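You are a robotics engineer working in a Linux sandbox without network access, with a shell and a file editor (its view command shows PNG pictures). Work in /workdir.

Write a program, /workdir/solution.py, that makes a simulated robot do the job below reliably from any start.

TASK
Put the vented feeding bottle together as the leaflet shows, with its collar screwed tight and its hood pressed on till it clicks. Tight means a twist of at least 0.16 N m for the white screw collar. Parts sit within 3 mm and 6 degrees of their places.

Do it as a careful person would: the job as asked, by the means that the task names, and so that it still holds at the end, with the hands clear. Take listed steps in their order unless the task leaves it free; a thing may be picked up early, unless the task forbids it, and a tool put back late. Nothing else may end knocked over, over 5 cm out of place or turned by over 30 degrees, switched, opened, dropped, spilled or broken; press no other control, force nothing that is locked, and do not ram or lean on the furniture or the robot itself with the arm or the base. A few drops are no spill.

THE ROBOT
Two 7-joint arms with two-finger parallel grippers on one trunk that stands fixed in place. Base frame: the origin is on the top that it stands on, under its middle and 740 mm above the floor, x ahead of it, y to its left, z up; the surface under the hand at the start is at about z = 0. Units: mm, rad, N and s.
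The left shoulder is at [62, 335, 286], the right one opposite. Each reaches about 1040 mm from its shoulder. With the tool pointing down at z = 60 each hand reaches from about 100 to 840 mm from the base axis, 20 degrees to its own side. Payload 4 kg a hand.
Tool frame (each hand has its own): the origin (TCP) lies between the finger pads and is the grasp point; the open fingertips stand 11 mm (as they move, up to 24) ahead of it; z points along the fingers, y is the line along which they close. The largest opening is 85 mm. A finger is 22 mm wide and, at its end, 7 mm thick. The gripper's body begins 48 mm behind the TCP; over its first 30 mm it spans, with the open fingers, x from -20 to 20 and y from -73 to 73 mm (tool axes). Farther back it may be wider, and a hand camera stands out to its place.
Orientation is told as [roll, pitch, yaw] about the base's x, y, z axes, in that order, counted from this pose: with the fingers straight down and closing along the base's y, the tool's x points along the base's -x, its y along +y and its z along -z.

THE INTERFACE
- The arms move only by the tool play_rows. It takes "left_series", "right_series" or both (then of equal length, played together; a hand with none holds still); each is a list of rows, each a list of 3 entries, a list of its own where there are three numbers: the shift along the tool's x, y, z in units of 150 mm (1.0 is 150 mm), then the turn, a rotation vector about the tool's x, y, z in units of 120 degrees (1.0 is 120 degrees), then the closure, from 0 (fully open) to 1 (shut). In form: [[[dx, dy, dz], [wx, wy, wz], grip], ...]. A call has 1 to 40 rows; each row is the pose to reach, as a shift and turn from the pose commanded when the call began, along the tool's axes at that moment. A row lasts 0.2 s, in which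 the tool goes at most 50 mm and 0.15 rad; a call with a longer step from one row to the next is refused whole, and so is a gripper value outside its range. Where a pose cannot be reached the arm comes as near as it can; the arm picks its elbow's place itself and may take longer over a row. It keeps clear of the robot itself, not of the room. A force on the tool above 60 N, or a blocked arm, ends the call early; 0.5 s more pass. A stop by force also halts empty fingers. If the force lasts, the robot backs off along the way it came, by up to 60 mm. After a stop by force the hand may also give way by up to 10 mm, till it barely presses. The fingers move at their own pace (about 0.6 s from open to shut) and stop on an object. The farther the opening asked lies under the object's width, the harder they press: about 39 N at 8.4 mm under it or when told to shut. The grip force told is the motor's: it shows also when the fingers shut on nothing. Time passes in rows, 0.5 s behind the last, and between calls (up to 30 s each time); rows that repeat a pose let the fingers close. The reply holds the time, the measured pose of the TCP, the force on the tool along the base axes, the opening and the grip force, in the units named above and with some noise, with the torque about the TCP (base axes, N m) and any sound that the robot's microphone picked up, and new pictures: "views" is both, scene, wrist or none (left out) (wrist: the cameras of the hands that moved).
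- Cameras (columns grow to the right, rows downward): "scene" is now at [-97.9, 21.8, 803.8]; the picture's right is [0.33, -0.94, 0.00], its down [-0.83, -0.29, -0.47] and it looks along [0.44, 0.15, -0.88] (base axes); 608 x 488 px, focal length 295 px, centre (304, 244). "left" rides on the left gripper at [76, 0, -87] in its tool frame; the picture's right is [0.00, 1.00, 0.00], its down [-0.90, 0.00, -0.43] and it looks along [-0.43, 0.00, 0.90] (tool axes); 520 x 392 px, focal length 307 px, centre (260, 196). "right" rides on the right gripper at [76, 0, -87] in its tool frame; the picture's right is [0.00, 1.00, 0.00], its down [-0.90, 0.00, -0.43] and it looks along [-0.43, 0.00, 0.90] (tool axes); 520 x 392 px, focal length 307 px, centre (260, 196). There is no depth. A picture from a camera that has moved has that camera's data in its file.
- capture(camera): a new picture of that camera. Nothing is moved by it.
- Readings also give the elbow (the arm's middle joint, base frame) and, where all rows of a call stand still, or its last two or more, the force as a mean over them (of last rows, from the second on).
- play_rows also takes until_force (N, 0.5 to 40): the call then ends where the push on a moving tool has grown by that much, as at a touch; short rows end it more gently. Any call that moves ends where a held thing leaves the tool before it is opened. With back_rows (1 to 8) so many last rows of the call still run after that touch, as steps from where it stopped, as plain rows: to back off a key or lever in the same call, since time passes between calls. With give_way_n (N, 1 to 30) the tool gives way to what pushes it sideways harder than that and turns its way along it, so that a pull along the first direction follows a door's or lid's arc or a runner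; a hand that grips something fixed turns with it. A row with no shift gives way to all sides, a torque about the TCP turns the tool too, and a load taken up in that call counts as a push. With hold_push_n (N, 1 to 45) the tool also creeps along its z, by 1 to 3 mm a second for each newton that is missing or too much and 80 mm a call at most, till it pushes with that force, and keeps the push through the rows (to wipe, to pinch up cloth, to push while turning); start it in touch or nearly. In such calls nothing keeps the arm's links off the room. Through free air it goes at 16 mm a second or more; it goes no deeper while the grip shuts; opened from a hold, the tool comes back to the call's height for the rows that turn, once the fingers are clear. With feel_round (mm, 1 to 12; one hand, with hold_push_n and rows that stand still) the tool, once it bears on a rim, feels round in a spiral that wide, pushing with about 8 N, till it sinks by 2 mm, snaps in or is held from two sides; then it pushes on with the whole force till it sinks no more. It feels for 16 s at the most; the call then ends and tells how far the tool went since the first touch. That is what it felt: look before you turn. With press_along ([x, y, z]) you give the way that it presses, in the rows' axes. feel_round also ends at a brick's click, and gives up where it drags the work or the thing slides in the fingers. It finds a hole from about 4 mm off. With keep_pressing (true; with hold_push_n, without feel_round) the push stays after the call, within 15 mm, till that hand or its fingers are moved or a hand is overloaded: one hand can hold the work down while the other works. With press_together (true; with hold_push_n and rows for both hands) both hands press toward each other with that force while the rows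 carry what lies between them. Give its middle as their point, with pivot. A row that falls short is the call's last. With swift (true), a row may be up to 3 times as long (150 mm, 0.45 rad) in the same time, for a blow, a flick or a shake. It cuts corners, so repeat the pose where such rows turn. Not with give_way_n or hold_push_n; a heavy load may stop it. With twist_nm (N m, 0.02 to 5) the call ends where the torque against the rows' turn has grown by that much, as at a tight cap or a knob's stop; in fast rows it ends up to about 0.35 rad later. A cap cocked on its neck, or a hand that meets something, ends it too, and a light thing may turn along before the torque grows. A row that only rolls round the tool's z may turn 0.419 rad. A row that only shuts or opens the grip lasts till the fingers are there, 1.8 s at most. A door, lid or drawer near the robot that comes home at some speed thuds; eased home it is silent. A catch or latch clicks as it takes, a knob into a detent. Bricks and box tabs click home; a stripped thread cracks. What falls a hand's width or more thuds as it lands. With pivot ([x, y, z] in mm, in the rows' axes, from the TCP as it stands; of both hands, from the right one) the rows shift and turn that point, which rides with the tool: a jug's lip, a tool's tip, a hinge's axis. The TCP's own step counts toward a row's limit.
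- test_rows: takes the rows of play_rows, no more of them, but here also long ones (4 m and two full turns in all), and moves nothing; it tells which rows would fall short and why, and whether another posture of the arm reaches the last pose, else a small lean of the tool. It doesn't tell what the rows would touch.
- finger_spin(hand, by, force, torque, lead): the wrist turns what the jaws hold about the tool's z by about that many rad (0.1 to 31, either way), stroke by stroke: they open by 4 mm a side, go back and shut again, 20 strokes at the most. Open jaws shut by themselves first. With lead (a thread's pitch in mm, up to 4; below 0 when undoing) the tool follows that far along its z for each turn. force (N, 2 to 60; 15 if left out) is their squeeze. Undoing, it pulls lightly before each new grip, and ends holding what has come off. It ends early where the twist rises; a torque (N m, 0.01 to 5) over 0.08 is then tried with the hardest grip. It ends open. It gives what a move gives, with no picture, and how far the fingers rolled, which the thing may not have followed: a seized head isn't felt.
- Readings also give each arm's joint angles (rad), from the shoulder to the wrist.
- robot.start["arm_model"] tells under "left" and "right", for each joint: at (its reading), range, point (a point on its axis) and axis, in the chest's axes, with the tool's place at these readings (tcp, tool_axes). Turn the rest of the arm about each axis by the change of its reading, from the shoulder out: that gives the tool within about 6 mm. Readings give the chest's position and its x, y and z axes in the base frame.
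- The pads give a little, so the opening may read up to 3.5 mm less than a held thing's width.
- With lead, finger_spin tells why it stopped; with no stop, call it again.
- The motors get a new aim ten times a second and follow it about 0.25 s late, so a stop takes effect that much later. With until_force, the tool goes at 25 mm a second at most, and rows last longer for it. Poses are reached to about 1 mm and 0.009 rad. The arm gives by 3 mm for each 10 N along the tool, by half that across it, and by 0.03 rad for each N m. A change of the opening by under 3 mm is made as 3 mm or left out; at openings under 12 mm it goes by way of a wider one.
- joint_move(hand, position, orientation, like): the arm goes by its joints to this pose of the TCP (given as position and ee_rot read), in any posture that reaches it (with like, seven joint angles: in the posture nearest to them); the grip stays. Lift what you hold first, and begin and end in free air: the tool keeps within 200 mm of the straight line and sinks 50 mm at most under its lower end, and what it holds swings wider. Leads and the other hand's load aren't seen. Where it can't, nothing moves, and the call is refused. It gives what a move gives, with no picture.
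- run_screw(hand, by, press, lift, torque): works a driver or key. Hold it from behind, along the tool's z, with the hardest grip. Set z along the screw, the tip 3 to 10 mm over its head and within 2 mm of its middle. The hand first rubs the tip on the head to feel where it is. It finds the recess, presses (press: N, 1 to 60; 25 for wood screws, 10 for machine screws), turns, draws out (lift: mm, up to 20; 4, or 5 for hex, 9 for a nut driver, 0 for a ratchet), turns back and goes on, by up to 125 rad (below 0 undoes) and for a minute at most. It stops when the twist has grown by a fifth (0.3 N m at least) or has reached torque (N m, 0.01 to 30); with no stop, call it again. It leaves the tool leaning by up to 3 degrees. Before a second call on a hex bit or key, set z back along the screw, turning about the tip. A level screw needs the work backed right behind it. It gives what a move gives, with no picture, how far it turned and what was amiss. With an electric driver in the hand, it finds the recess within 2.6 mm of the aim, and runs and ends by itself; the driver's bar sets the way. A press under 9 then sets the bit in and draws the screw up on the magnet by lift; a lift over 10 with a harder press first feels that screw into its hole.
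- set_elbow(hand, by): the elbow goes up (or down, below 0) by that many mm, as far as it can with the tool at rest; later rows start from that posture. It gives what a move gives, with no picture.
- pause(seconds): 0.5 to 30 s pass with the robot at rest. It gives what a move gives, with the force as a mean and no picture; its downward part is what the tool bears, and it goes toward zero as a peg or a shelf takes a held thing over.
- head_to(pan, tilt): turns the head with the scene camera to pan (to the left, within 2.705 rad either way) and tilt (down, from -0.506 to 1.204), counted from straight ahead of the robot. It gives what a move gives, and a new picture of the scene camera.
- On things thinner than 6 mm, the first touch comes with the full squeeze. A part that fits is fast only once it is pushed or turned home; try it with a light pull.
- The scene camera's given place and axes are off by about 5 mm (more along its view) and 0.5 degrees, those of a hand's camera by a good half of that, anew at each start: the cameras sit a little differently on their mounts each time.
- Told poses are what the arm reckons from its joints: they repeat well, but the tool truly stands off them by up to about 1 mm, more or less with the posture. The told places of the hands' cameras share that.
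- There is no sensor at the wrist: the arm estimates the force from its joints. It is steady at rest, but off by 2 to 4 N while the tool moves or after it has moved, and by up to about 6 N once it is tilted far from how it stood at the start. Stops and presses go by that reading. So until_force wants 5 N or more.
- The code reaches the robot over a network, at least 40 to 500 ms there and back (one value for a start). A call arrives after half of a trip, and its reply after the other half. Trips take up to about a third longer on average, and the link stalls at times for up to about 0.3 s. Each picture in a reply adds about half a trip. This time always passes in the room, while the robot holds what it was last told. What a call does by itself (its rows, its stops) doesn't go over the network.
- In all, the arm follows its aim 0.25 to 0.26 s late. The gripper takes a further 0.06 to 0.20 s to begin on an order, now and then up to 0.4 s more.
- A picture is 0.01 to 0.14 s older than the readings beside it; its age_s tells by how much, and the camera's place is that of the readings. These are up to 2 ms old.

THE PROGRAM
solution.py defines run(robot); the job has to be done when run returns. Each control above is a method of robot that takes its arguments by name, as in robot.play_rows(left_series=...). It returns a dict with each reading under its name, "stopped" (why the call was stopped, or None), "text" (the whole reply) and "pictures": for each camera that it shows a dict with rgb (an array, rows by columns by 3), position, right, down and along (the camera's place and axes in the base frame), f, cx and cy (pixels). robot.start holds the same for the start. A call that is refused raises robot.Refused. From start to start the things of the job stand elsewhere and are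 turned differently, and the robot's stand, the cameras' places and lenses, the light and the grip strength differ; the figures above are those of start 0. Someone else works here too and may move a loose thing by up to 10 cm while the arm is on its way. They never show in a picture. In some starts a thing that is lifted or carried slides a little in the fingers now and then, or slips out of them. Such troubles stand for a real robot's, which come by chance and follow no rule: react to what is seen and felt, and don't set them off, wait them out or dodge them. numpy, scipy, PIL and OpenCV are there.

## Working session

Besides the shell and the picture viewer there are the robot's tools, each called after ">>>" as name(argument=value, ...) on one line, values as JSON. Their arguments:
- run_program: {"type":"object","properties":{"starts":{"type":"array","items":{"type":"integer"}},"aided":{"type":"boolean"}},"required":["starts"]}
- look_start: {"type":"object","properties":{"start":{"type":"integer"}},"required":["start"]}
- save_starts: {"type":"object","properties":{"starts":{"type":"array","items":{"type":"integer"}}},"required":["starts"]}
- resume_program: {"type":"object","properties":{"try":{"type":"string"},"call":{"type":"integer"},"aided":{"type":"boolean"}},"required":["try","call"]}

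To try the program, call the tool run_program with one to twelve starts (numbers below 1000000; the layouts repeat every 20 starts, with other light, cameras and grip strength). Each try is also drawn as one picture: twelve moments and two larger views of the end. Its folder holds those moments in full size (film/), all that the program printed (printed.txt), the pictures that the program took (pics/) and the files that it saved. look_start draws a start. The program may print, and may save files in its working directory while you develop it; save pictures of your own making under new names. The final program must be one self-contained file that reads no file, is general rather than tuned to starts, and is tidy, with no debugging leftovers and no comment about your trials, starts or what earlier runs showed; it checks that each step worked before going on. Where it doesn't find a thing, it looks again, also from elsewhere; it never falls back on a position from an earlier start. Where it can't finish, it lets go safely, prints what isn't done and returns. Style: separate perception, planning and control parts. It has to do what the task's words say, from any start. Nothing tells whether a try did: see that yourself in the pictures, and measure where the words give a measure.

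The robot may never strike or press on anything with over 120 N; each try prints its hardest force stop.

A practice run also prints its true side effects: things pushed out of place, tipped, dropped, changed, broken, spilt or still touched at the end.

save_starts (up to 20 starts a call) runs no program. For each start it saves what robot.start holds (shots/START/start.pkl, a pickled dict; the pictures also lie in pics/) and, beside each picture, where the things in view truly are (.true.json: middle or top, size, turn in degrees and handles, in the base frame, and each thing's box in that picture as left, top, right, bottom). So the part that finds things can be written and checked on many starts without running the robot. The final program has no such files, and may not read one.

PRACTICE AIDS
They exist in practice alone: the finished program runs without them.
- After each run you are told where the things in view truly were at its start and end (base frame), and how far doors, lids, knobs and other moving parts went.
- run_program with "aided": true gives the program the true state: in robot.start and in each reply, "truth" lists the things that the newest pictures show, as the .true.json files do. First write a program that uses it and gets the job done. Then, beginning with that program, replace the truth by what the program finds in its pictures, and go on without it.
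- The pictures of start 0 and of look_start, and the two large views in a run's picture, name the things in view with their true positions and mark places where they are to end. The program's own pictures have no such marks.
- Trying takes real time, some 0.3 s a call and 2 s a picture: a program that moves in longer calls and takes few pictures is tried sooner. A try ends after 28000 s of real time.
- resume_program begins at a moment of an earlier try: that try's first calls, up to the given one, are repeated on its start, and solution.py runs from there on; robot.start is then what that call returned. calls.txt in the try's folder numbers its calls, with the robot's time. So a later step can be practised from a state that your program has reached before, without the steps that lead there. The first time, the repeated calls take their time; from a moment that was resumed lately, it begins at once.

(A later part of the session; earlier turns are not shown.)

View /workdir/tmp/m0.png

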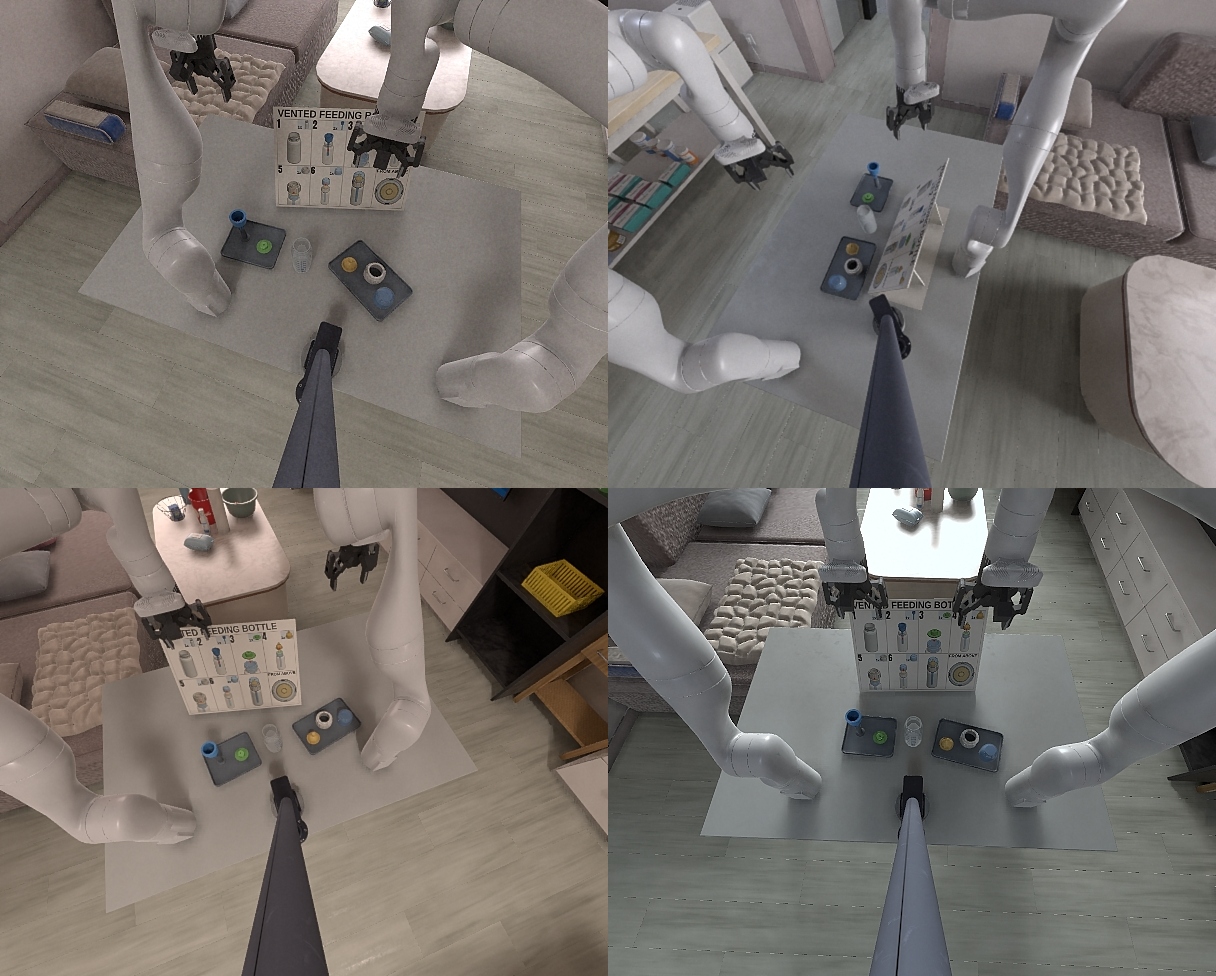

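View /workdir/tmp/m4.png

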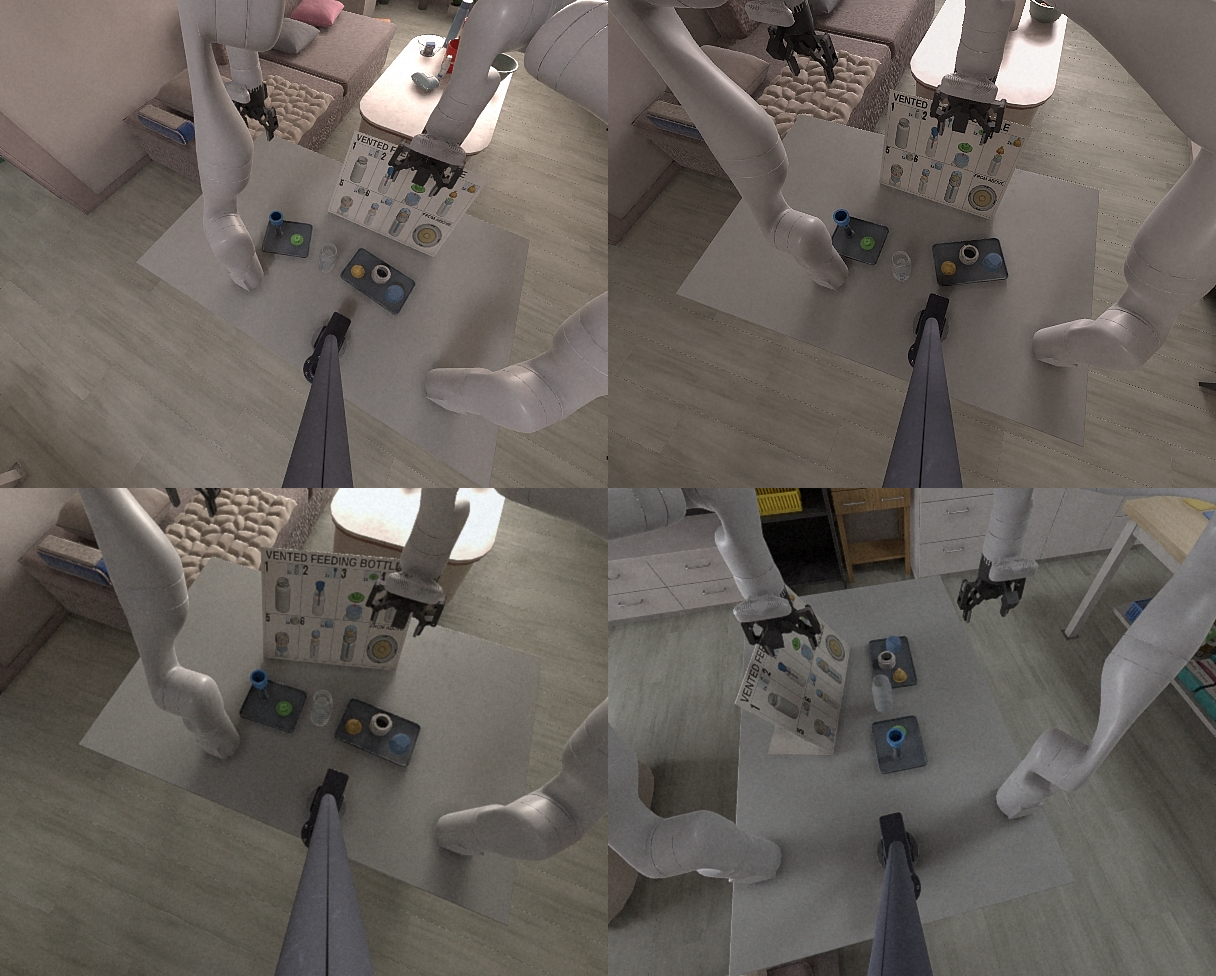

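View /workdir/tmp/m8.png

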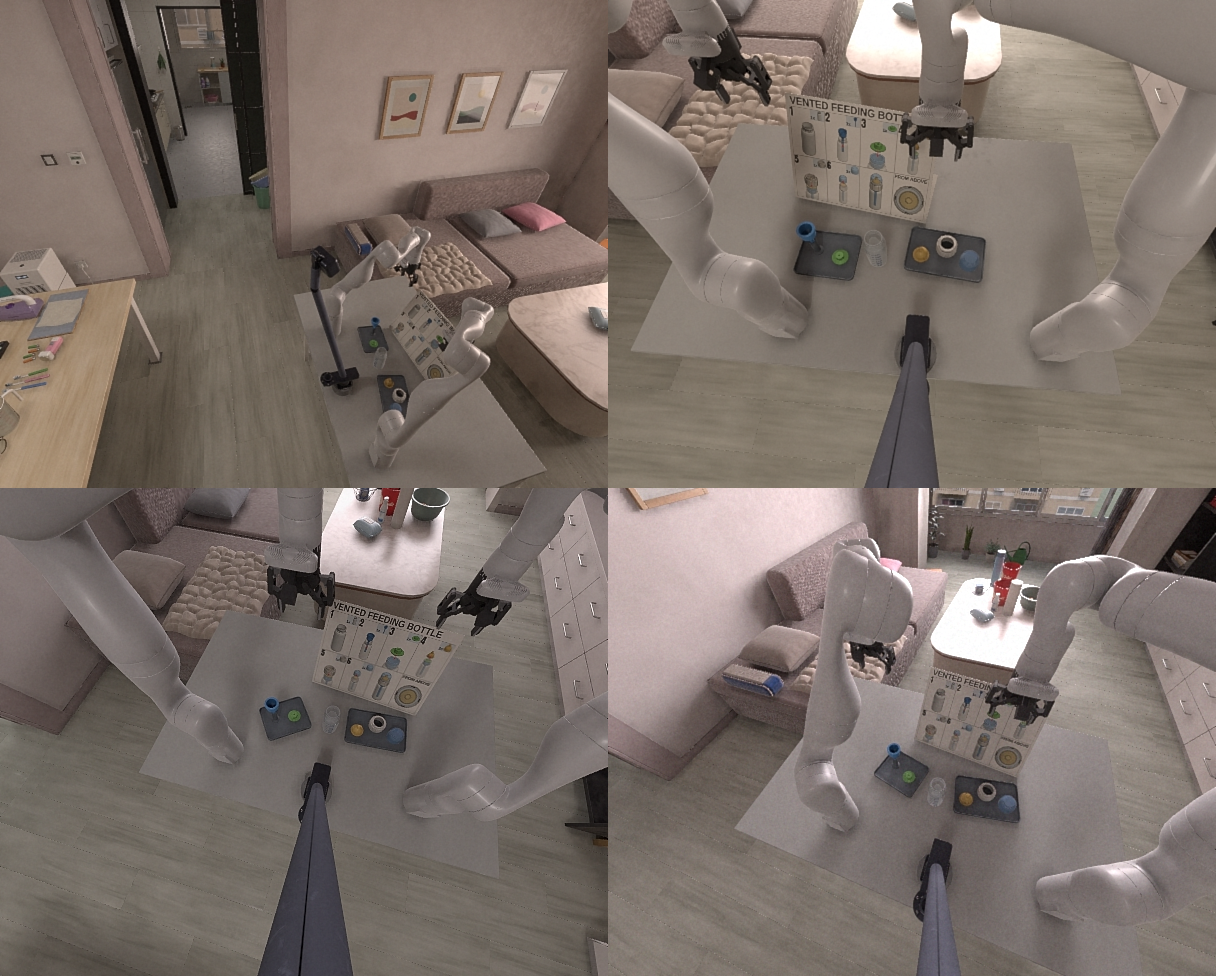

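View /workdir/tmp/m16.png

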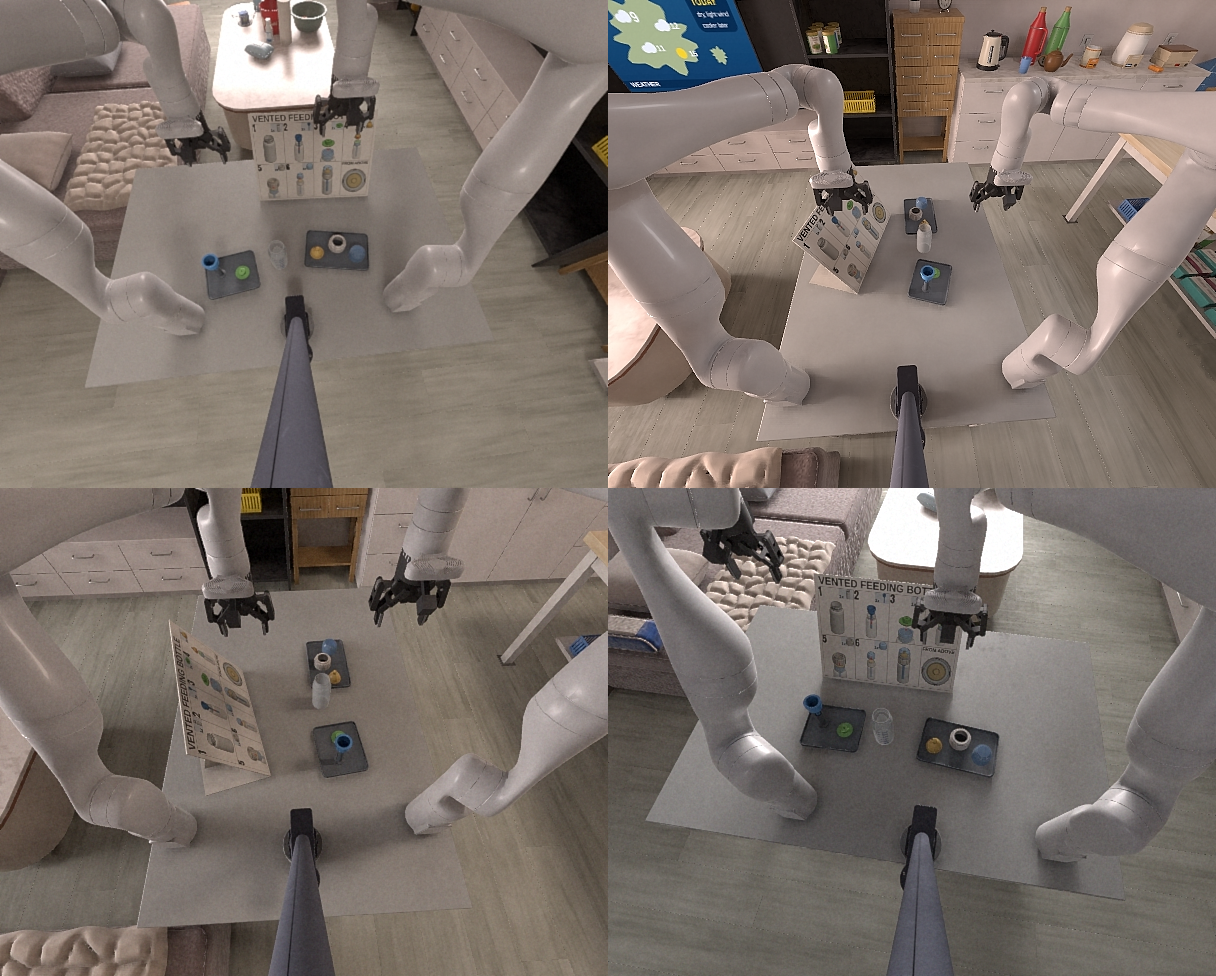

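```bash
cd /workdir; cat > tools/lib0.py <<'E'
import numpy as np, cv2, pickle
from scipy.spatial.transform import Rotation as Rot
R0=np.diag([-1.,1,-1])
def rpy(r=0,p=0,y=0): return Rot.from_euler('xyz',[r,p,y]).as_matrix()@R0
def to_rpy(R): return Rot.from_matrix(R@R0.T).as_euler('xyz')
class Arm:
    def __init__(s,robot,hand,st):
        s.robot=robot; s.hand=hand; s.st=st; s.grip=1-min(85,st['r'][hand+'_gripper_width'])/85; s.sync()
    def sync(s):
        r=s.st['r']; s.p=np.array(r[s.hand+'_position'],float); s.R=rpy(*r[s.hand+'_ee_rot'])
    def rows(s,p,R,grip,step=40,rstep=0.13,hold=0):
        d=s.R.T@(np.array(p,float)-s.p); w=Rot.from_matrix(s.R.T@R).as_rotvec()
        n=int(max(1,np.ceil(np.linalg.norm(d)/step),np.ceil(np.linalg.norm(w)/rstep)))
        rows=[[list(d*k/n/150),list(w*k/n/np.radians(120)),grip] for k in range(1,n+1)]
        return rows+[rows[-1]]*hold
    def move(s,p=None,R=None,grip=None,step=40,hold=0,**kw):
        p=s.p if p is None else np.array(p,float); R=s.R if R is None else R
        if grip is not None: s.grip=grip
        rows=s.rows(p,R,s.grip,step,hold=hold)
        r=s.robot.play_rows(**{s.hand+'_series':rows},**kw); s.st['r']=r
        s.p,s.R=p,R
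        if r['stopped']: print('STOP',r['stopped']); s.sync()
        s.say(r)
        return r
    def say(s,r):
        h=s.hand
        print(h,'t',r['t'],r[h+'_position'],r[h+'_ee_rot'],'F',r[h+'_wrist_force'],'M',r[h+'_moment'],'w',r[h+'_gripper_width'],r[h+'_finger_force'],'q',r[h+'_joint angles'])
        ex=[l for l in r['text'].split('\n') if not l.startswith(('left_','right_','t:','chest','head pan'))]
        if ex: print('   TEXT',ex)
CAM=np.array([76,0,-87.]); ALONG=np.array([-0.432,0,0.902])
def look_pose(target,dist,R):
    return np.array(target,float)-R@(ALONG*dist+CAM)
E
cat > tools/mk.sh <<'E'
#!/bin/bash
cat /workdir/tools/lib0.py $1 > /workdir/solution.py
E
chmod +x tools/mk.sh
cat > tmp/e1.py <<'E'
def run(robot):
    st={'r':robot.start}
    print(robot.start['truth'])
    A=Arm(robot,'right',st)
    yaw=np.radians(17)
    fwd=np.array([np.cos(yaw),np.sin(yaw),0]); lf=np.array([-np.sin(yaw),np.cos(yaw),0])
    c=np.array([561,109,0.])-fwd*96
    R=rpy(0,-0.62,yaw)
    A.move([330,0,340],grip=0)
    for h,l in [(0.62,140),(0.62,50),(0.62,-50),(0.62,-140),(0.25,-140),(0.25,-50),(0.25,50),(0.25,140)]:
        t=c+fwd*134*h+np.array([0,0,265*h])+lf*l
        p=look_pose(t,190,R)+np.array([0,0,5])
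        A.move(p,R,views='wrist')
    t=c+fwd*134*.5+np.array([0,0,265*.5])
    A.move(look_pose(t,340,R),R,views='wrist')
E
tools/mk.sh tmp/e1.py
```

```text
(no output)
```

>>> run_program(starts=[0], aided=true)

```text
start 0: the program ran to its end; ended at 16 s after 10 calls; force stops 0; side effects: none; picture: runs/003_start0/film.png
truly, at the start (base frame, mm): wide-neck feeding bottle middle [239.0, 134.0, 63.0], turned -76.0 degrees; blue vent tube middle [266.0, 330.0, 65.0], turned -88.0 degrees; green vent plug middle [254.0, 260.0, 13.0], turned -88.0 degrees; yellow latex teat middle [282.0, -1.0, 25.0], turned -122.0 degrees; white screw collar middle [274.0, -76.0, 21.0], turned -122.0 degrees; blue teat hood middle [210.0, -116.0, 25.0], turned -122.0 degrees; feeding bottle leaflet middle [561.0, 109.0, 133.0], turned -73.0 degrees; teat parts tray middle [259.0, -66.0, 7.0], turned -122.0 degrees; vent parts tray middle [257.0, 295.0, 32.0], turned -88.0 degrees
truly, at the end (base frame, mm): wide-neck feeding bottle middle [239.0, 134.0, 63.0], turned -76.0 degrees; blue vent tube middle [266.0, 330.0, 65.0], turned -88.0 degrees; green vent plug middle [254.0, 260.0, 13.0], turned -88.0 degrees; yellow latex teat middle [282.0, -1.0, 25.0], turned -122.0 degrees; white screw collar middle [274.0, -76.0, 21.0], turned -122.0 degrees; blue teat hood middle [210.0, -116.0, 25.0], turned -122.0 degrees; feeding bottle leaflet middle [561.0, 109.0, 133.0], turned -73.0 degrees; teat parts tray middle [259.0, -66.0, 7.0], turned -122.0 degrees; vent parts tray middle [257.0, 295.0, 32.0], turned -88.0 degrees
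arts tray', 'centre': [257.0, 295.0, 32.0], 'size': [170.0, 140.0, 64.0], 'yaw': -88.0, 'tilt': 0, 'foot_top_z': [0.0, 64.0]}]
right t 1.0 [329.7, -0.1, 340.1] [0.0, -0.003, 0.0] F [1.1, 0.0, 0.3] M [-0.2, 0.2, -0.06] w 85.1 0.0 q [0.859, 0.276, -0.035, 1.428, 0.01, 1.436, 2.248]
   TEXT ["right joints allow a turn about the tool's z of: [6.283, -0.873]"]
right t 3.1 [455.5, 222.9, 234.3] [0.002, -0.618, 0.297] F [1.3, -0.1, -0.8] M [0.05, -0.03, -0.1] w 85.1 0.1 q [1.197, 0.668, 0.089, 1.325, 0.562, 0.794, 1.972]
   TEXT ["right joints allow a turn about the tool's z of: [6.109, -1.222]"]
right t 4.4 [481.8, 137.2, 234.5] [0.005, -0.62, 0.297] F [0.2, -0.2, -0.2] M [-0.01, 0.05, -0.09] w 85.1 0.1 q [1.105, 0.531, 0.127, 1.583, 0.576, 0.618, 2.025]
   TEXT ["right joints allow a turn about the tool's z of: [6.283, -1.222]"]
right t 5.7 [511.4, 41.3, 234.6] [0.005, -0.62, 0.297] F [0.7, -1.1, 0.2] M [-0.07, -0.04, 0.08] w 85.1 0.0 q [0.92, 0.412, 0.105, 1.789, 0.597, 0.466, 2.133]
   TEXT ["right joints allow a turn about the tool's z of: [6.283, -1.222]"]
right t 7.1 [538.1, -44.6, 234.1] [0.002, -0.621, 0.295] F [0.6, -1.2, -0.4] M [0.07, -0.01, 0.15] w 85.1 0.1 q [0.675, 0.337, 0.038, 1.913, 0.562, 0.353, 2.316]
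   TEXT ["right joints allow a turn about the tool's z of: [6.283, -1.222]"]
right t 8.5 [490.6, -58.8, 135.7] [0.002, -0.621, 0.297] F [0.8, -1.7, 1.1] M [0.03, 0.04, 0.22] w 85.1 0.0 q [1.157, 0.51, 0.618, 2.196, 0.724, -0.096, 2.007]
   TEXT ["right joints allow a turn about the tool's z of: [6.283, -1.745]"]
right t 10.6 [464.7, 26.3, 136.1] [0.0, -0.621, 0.297] F [-1.2, -1.0, 0.5] M [0.09, -0.34, 0.02] w 85.1 0.1 q [1.316, 0.565, 0.559, 2.053, 0.644, 0.087, 1.902]
   TEXT ["right joints allow a turn about the tool's z of: [6.283, -1.745]"]
right t 11.8 [434.7, 122.6, 136.2] [-0.002, -0.62, 0.297] F [-0.4, -0.9, 0.7] M [0.02, -0.15, -0.06] w 85.1 0.1 q [1.419, 0.654, 0.476, 1.827, 0.517, 0.304, 1.88]
   TEXT ["right joints allow a turn about the tool's z of: [4.189, -1.745]"]
right t 13.3 [408.7, 208.2, 136.3] [-0.002, -0.62, 0.295] F [-0.3, -1.0, -0.2] M [0.19, -0.2, 0.05] w 85.1 0.0 q [1.454, 0.756, 0.387, 1.573, 0.469, 0.506, 1.845]
   TEXT ["right joints allow a turn about the tool's z of: [3.142, -1.571]"]
right t 15.9 [356.7, 46.7, 269.9] [0.0, -0.621, 0.295] F [0.4, -0.1, 0.5] M [-0.03, 0.05, 0.08] w 85.1 0.1 q [1.597, 0.215, 0.476, 1.969, 0.62, 0.648, 1.848]
   TEXT ["right joints allow a turn about the tool's z of: [5.411, -1.222]"]
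```

```bash
cd /workdir; ls runs/003_start0 runs/003_start0/pics; cat > tools/mont.py <<'E'
import sys
from PIL import Image
# mont.py out cols scale rot files...
out,cols,sc,rot=sys.argv[1],int(sys.argv[2]),float(sys.argv[3]),int(sys.argv[4])
ims=[Image.open(f).convert('RGB').rotate(rot) for f in sys.argv[5:]]
ims=[i.resize((int(i.width*sc),int(i.height*sc)),Image.LANCZOS) for i in ims]
w=max(i.width for i in ims);h=max(i.height for i in ims)
M=Image.new('RGB',(w*cols,h*((len(ims)+cols-1)//cols)))
for k,i in enumerate(ims): M.paste(i,((k%cols)*w,(k//cols)*h))
M.save(out)
E
P=runs/003_start0/pics; python3 tools/mont.py tmp/a.png 2 1.4 180 $(ls $P/*right.png | sed -n 2,5p);  python3 tools/mont.py tmp/b.png 2 1.4 180 $(ls $P/*right.png | sed -n 6,9p)
```

```text
runs/003_start0:
calls.txt
film
film.png
pics
printed.txt
solution.py

runs/003_start0/pics:
000_left.json
000_left.png
000_right.json
000_right.png
000_scene.json
000_scene.png
002_right.json
002_right.png
003_right.json
003_right.png
004_right.json
004_right.png
006_right.json
006_right.png
007_right.json
007_right.png
008_right.json
008_right.png
009_right.json
009_right.png
011_right.json
011_right.png
012_right.json
012_right.png
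```

View /workdir/tmp/a.png

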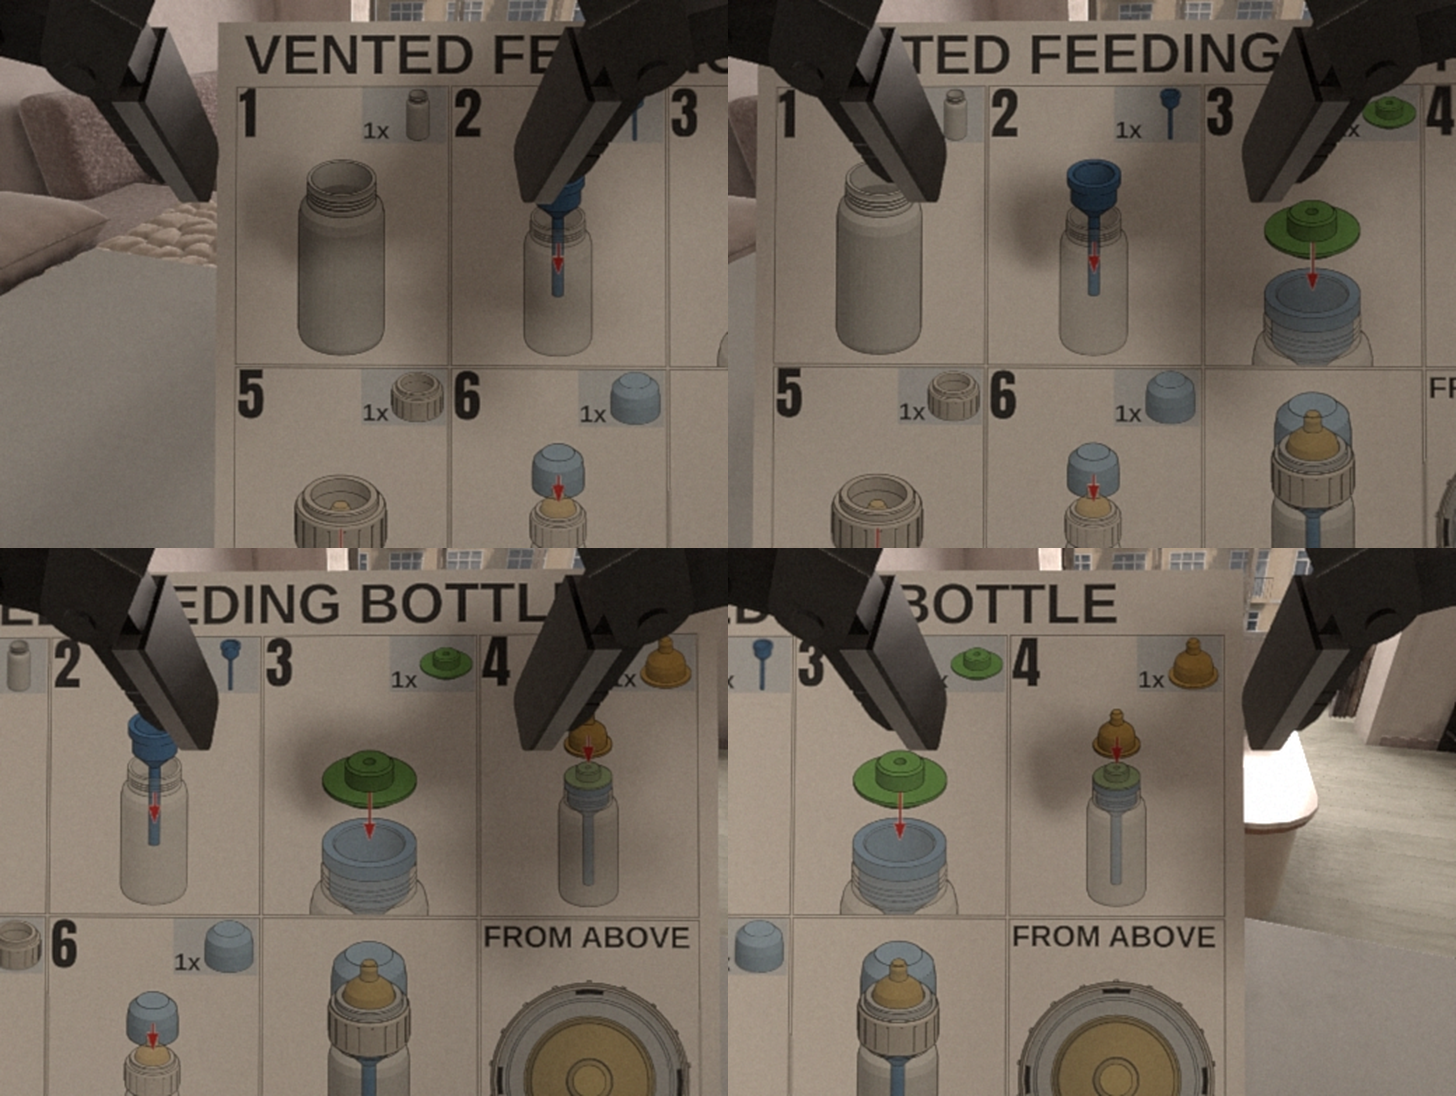

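View /workdir/tmp/b.png

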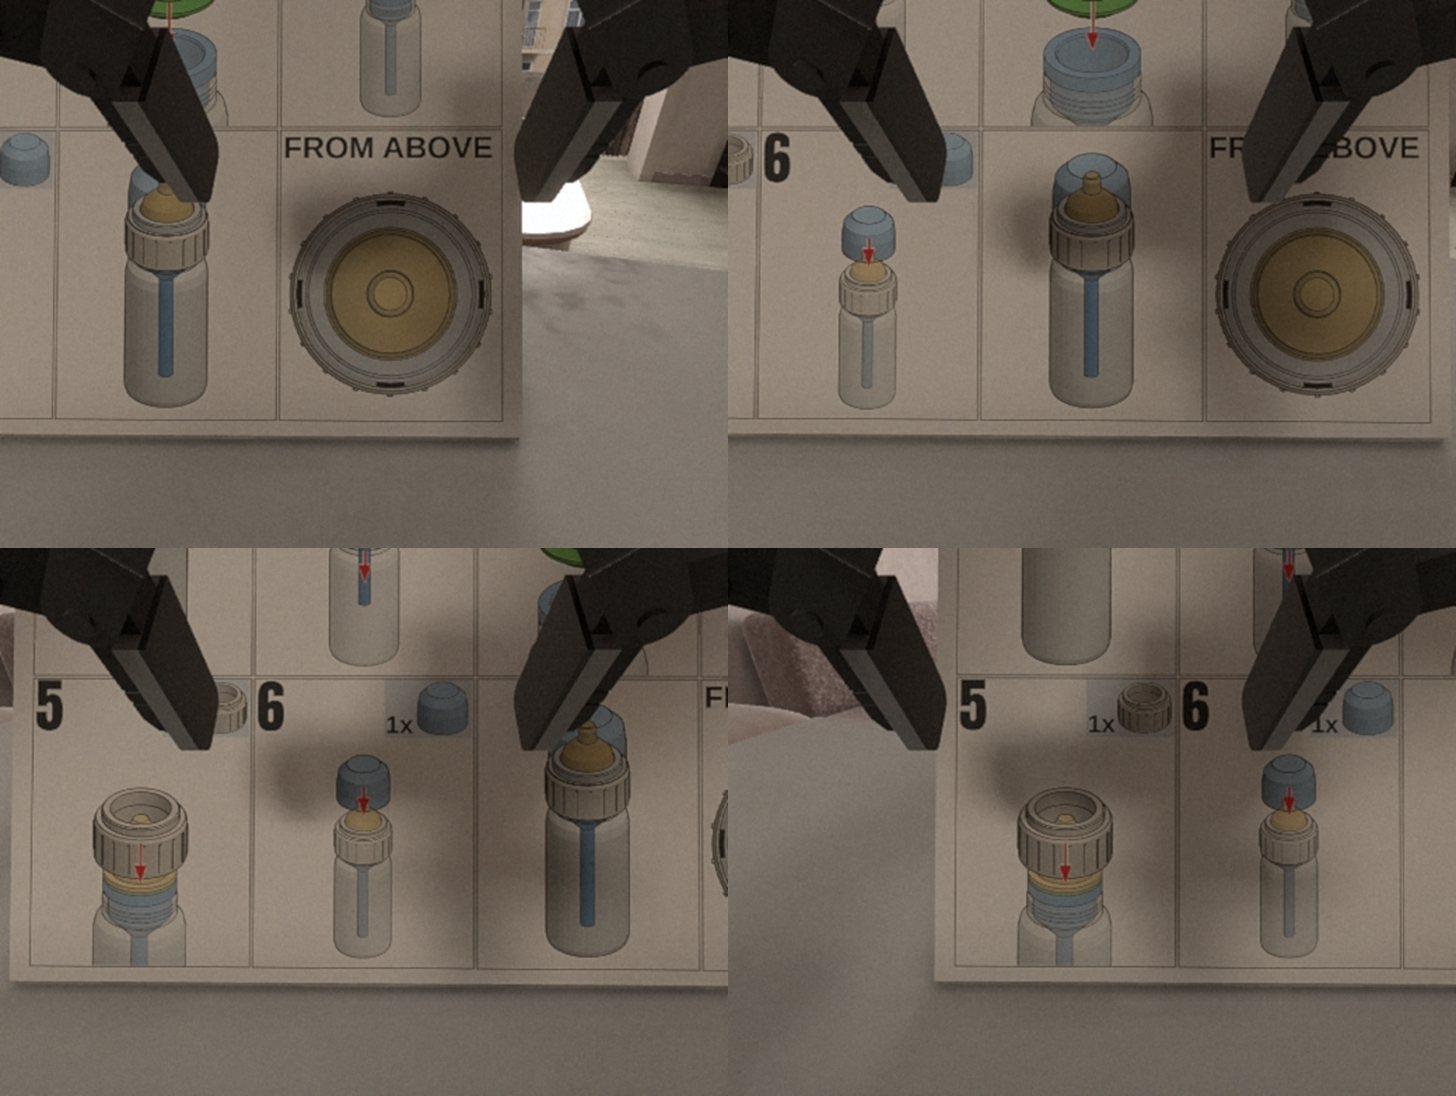

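```bash
cd /workdir; cat > tmp/e2.py <<'E'
def run(robot):
    st={'r':robot.start}
    A=Arm(robot,'right',st); B=Arm(robot,'left',st)
    def view(A,t,az,tilt,dist):
        R=rpy(0,-(np.radians(tilt)-0.446),np.radians(az))
        A.move(look_pose(t,dist,R),R,views='wrist')
    A.move([300,0,300],grip=0)
    view(A,[282,-1,25],0,26,190)
    view(A,[274,-76,21],0,26,190)
    view(A,[210,-116,21],20,26,190)
    view(A,[210,-116,21],80,60,190)
    view(A,[274,-76,21],100,65,200)
    A.move([250,0,300],rpy(0,0,0.5))
    view(A,[239,134,100],60,26,200)
    view(A,[239,134,90],80,60,190)
    A.move([250,0,300],rpy(0,0,0.5))
    A.move([300,-250,300],rpy(0,0,0))
    view(B,[266,330,110],0,26,190)
    view(B,[254,260,20],0,26,250)
    B.move([300,450,300],rpy(0,0,-0.8))
    view(B,[266,330,80],-110,65,200)
    B.move([300,450,300],rpy(0,0,-0.8))
    view(B,[254,260,20],-30,45,200)
    B.move(B.p+[0,0,200])
E
tools/mk.sh tmp/e2.py
```

```text
(no output)
```

>>> run_program(starts=[0], aided=true)

```text
start 0: the program ran to its end; ended at 35 s after 18 calls; force stops 0; side effects: none; picture: runs/004_start0/film.png
truly, at the start (base frame, mm): wide-neck feeding bottle middle [239.0, 134.0, 63.0], turned -76.0 degrees; blue vent tube middle [266.0, 330.0, 65.0], turned -88.0 degrees; green vent plug middle [254.0, 260.0, 13.0], turned -88.0 degrees; yellow latex teat middle [282.0, -1.0, 25.0], turned -122.0 degrees; white screw collar middle [274.0, -76.0, 21.0], turned -122.0 degrees; blue teat hood middle [210.0, -116.0, 25.0], turned -122.0 degrees; feeding bottle leaflet middle [561.0, 109.0, 133.0], turned -73.0 degrees; teat parts tray middle [259.0, -66.0, 7.0], turned -122.0 degrees; vent parts tray middle [257.0, 295.0, 32.0], turned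 -88.0 degrees
truly, at the end (base frame, mm): wide-neck feeding bottle middle [239.0, 134.0, 63.0], turned -76.0 degrees; blue vent tube middle [266.0, 330.0, 65.0], turned -88.0 degrees; green vent plug middle [254.0, 260.0, 13.0], turned -88.0 degrees; yellow latex teat middle [282.0, -1.0, 25.0], turned -122.0 degrees; white screw collar middle [274.0, -76.0, 21.0], turned -122.0 degrees; blue teat hood middle [210.0, -116.0, 25.0], turned -122.0 degrees; teat parts tray middle [259.0, -66.0, 7.0], turned -122.0 degrees; vent parts tray middle [257.0, 295.0, 32.0], turned -88.0 degrees
0.8, -0.7, -0.3] M [0.14, 0.02, 0.06] w 85.1 0.1 q [0.602, 0.817, -0.456, 1.702, 0.648, 0.826, 2.009]
   TEXT ["right joints allow a turn about the tool's z of: [6.283, -1.396]"]
right t 16.6 [403.7, 2.4, 204.7] [-0.518, 0.228, -0.714] F [1.4, 0.9, -1.6] M [-0.22, 0.07, -0.06] w 85.1 0.1 q [0.55, 0.946, -0.384, 0.894, 0.112, 1.873, 1.627]
   TEXT ["right joints allow a turn about the tool's z of: [5.236, -1.745]"]
right t 18.8 [229.6, -126.5, 339.0] [-0.56, -0.037, -1.145] F [1.4, -0.3, -0.5] M [-0.08, -0.19, -0.25] w 85.1 0.0 q [0.49, 0.311, -0.316, 1.557, -0.084, 1.824, 1.168]
   TEXT ["right joints allow a turn about the tool's z of: [4.538, -2.967]"]
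left t 22.2 [258.6, 330.5, 194.0] [0.004, -0.005, -0.002] F [0.6, 0.2, -1.6] M [0.0, 0.07, -0.13] w 85.1 0.2 q [-0.401, -0.106, -0.356, 2.36, -0.044, 0.874, -3.067]
   TEXT ["left joints allow a turn about the tool's z of: [6.283, 0.0]"]
left t 23.7 [220.0, 260.5, 157.6] [0.005, -0.007, 0.003] F [1.7, -0.7, -1.4] M [0.1, 0.38, 0.15] w 85.1 0.0 q [-1.047, -0.23, -1.197, 2.482, -0.304, 0.763, -3.063]
   TEXT ["left joints allow a turn about the tool's z of: [6.283, -1.222]"]
left t 25.8 [299.3, 450.2, 299.2] [-0.002, -0.005, -0.803] F [1.3, -1.8, 0.0] M [0.31, -0.03, -0.16] w 85.1 0.1 q [-0.93, -0.07, -0.417, 1.948, -0.037, 1.258, -1.813]
   TEXT ["left joints allow a turn about the tool's z of: [4.887, -1.222]"]
left t 28.4 [288.6, 392.9, 145.3] [0.0, -0.691, -1.923] F [-0.7, -1.0, -0.9] M [0.14, 0.02, -0.2] w 85.1 0.1 q [-1.016, 0.59, -0.443, 2.016, -0.169, 1.159, -0.536]
   TEXT ["left joints allow a turn about the tool's z of: [5.411, -3.84]"]
left t 31.1 [299.2, 450.0, 300.2] [0.004, 0.002, -0.798] F [1.0, -0.6, -0.4] M [0.07, 0.05, 0.01] w 85.1 0.2 q [-0.876, -0.073, -0.374, 1.948, -0.026, 1.258, -1.834]
   TEXT ["left joints allow a turn about the tool's z of: [4.887, -1.222]"]
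left t 33.4 [249.0, 342.6, 175.7] [0.014, -0.215, -0.628] F [1.4, -1.2, 0.5] M [0.1, 0.28, -0.12] w 85.1 0.0 q [-1.11, -0.234, -0.578, 2.531, -0.469, 0.764, -1.642]
   TEXT ['left hand out of reach, approached as far as the arm can: row 5 (row 5: joint 4 at its end (1 is at the shoulder); short by 22.0 mm and 0.035 rad)', "left joints allow a turn about the tool's z of: [4.887, -2.793]"]
left t 35.0 [267.3, 326.0, 374.4] [0.018, -0.213, -0.629] F [0.7, -2.2, -2.0] M [0.19, 0.17, -0.18] w 85.1 0.0 q [-0.997, -0.447, -0.387, 1.944, -0.361, 1.534, -1.878]
   TEXT ["left joints allow a turn about the tool's z of: [6.283, -2.094]"]
```

```bash
cd /workdir; cat runs/004_start0/printed.txt | cut -c1-260 | head -30;  P=runs/004_start0/pics; ls $P | grep png | tr '\n' ' '; python3 tools/mont.py tmp/a.png 3 1.0 180 $(ls $P/*.png | sed -n 4,15p)
```

```text
right t 1.1 [299.3, -0.3, 300.2] [0.0, -0.002, 0.0] F [0.5, -0.1, 1.3] M [-0.17, -0.08, 0.07] w 85.1 0.1 q [0.895, 0.251, -0.059, 1.59, 0.016, 1.3, 2.185]
   TEXT ["right joints allow a turn about the tool's z of: [6.283, -0.873]"]
right t 2.7 [275.4, -0.8, 109.2] [-0.003, -0.006, 0.0] F [-1.3, -0.9, 0.2] M [0.14, -0.29, -0.08] w 85.1 0.1 q [0.951, 0.476, -0.056, 1.97, 0.047, 0.695, 2.103]
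   TEXT ["right joints allow a turn about the tool's z of: [5.934, -2.094]"]
right t 3.8 [267.1, -76.5, 105.3] [0.002, -0.005, -0.002] F [0.2, 0.8, 0.5] M [-0.25, -0.08, 0.1] w 85.1 0.1 q [0.822, 0.375, -0.079, 2.185, 0.058, 0.578, 2.197]
   TEXT ["right joints allow a turn about the tool's z of: [6.283, -2.094]"]
right t 5.0 [203.4, -118.3, 105.4] [0.0, -0.011, 0.353] F [1.4, 0.8, -0.6] M [-0.14, 0.05, 0.03] w 85.1 0.0 q [0.845, 0.264, -0.157, 2.396, 0.103, 0.478, 2.407]
   TEXT ["right joints allow a turn about the tool's z of: [6.283, -2.269]"]
right t 6.4 [203.0, -128.2, 101.8] [0.054, -0.126, 0.553] F [1.2, 0.2, -0.1] M [-0.02, -0.07, 0.13] w 85.1 0.1 q [0.562, 0.232, -0.45, 2.532, 0.382, 0.283, 2.342]
   TEXT ['right hand out of reach, approached as far as the arm can: row 3 (row 3: joint 4 at its end (1 is at the shoulder); short by 5.0 mm and 0.105 rad)', "right joints allow a turn about the tool's z of: [5.585, -1.92]"]
right t 7.7 [206.4, -129.8, 100.8] [0.061, -0.126, 0.569] F [0.7, -0.9, -0.2] M [0.05, 0.06, -0.17] w 85.1 0.0 q [0.342, 0.274, -0.681, 2.529, 0.586, 0.305, 2.168]
   TEXT ['right hand out of reach, approached as far as the arm can: row 1 (row 1: joint 4 at its end (1 is at the shoulder); short by 26.0 mm and 0.105 rad)', "right joints allow a turn about the tool's z of: [5.585, -1.745]"]
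right t 10.6 [403.1, 3.1, 204.8] [-0.518, 0.229, -0.714] F [0.6, -0.6, -0.8] M [0.04, -0.21, -0.11] w 85.1 0.0 q [0.545, 0.951, -0.405, 0.89, 0.122, 1.876, 1.616]
   TEXT ["right joints allow a turn about the tool's z of: [5.236, -1.745]"]
right t 12.3 [442.3, 33.6, 47.1] [-0.335, 0.45, -0.182] F [1.6, -1.2, 0.2] M [-0.12, -0.01, -0.03] w 85.1 0.0 q [0.555, 1.269, -0.487, 0.726, 0.286, 1.742, 2.166]
   TEXT ["right joints allow a turn about the tool's z of: [5.76, -1.047]"]
right t 14.2 [391.4, 13.0, 38.7] [-0.127, -0.052, 0.285] F [0.8, -0.7, -0.3] M [0.14, 0.02, 0.06] w 85.1 0.1 q [0.602, 0.817, -0.456, 1.702, 0.648, 0.826, 2.009]
   TEXT ["right joints allow a turn about the tool's z of: [6.283, -1.396]"]
right t 16.6 [403.7, 2.4, 204.7] [-0.518, 0.228, -0.714] F [1.4, 0.9, -1.6] M [-0.22, 0.07, -0.06] w 85.1 0.1 q [0.55, 0.946, -0.384, 0.894, 0.112, 1.873, 1.627]
   TEXT ["right joints allow a turn about the tool's z of: [5.236, -1.745]"]
right t 18.8 [229.6, -126.5, 339.0] [-0.56, -0.037, -1.145] F [1.4, -0.3, -0.5] M [-0.08, -0.19, -0.25] w 85.1 0.0 q [0.49, 0.311, -0.316, 1.557, -0.084, 1.824, 1.168]
   TEXT ["right joints allow a turn about the tool's z of: [4.538, -2.967]"]
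left t 22.2 [258.6, 330.5, 194.0] [0.004, -0.005, -0.002] F [0.6, 0.2, -1.6] M [0.0, 0.07, -0.13] w 85.1 0.2 q [-0.401, -0.106, -0.356, 2.36, -0.044, 0.874, -3.067]
   TEXT ["left joints allow a turn about the tool's z of: [6.283, 0.0]"]
left t 23.7 [220.0, 260.5, 157.6] [0.005, -0.007, 0.003] F [1.7, -0.7, -1.4] M [0.1, 0.38, 0.15] w 85.1 0.0 q [-1.047, -0.23, -1.197, 2.482, -0.304, 0.763, -3.063]
   TEXT ["left joints allow a turn about the tool's z of: [6.283, -1.222]"]
left t 25.8 [299.3, 450.2, 299.2] [-0.002, -0.005, -0.803] F [1.3, -1.8, 0.0] M [0.31, -0.03, -0.16] w 85.1 0.1 q [-0.93, -0.07, -0.417, 1.948, -0.037, 1.258, -1.813]
   TEXT ["left joints allow a turn about the tool's z of: [4.887, -1.222]"]
left t 28.4 [288.6, 392.9, 145.3] [0.0, -0.691, -1.923] F [-0.7, -1.0, -0.9] M [0.14, 0.02, -0.2] w 85.1 0.1 q [-1.016, 0.59, -0.443, 2.016, -0.169, 1.159, -0.536]
   TEXT ["left joints allow a turn about the tool's z of: [5.411, -3.84]"]
000_left.png 000_right.png 000_scene.png 002_right.png 003_right.png 004_right.png 006_right.png 007_right.png 010_right.png 011_right.png 015_left.png 017_left.png 019_left.png 022_left.png 
```

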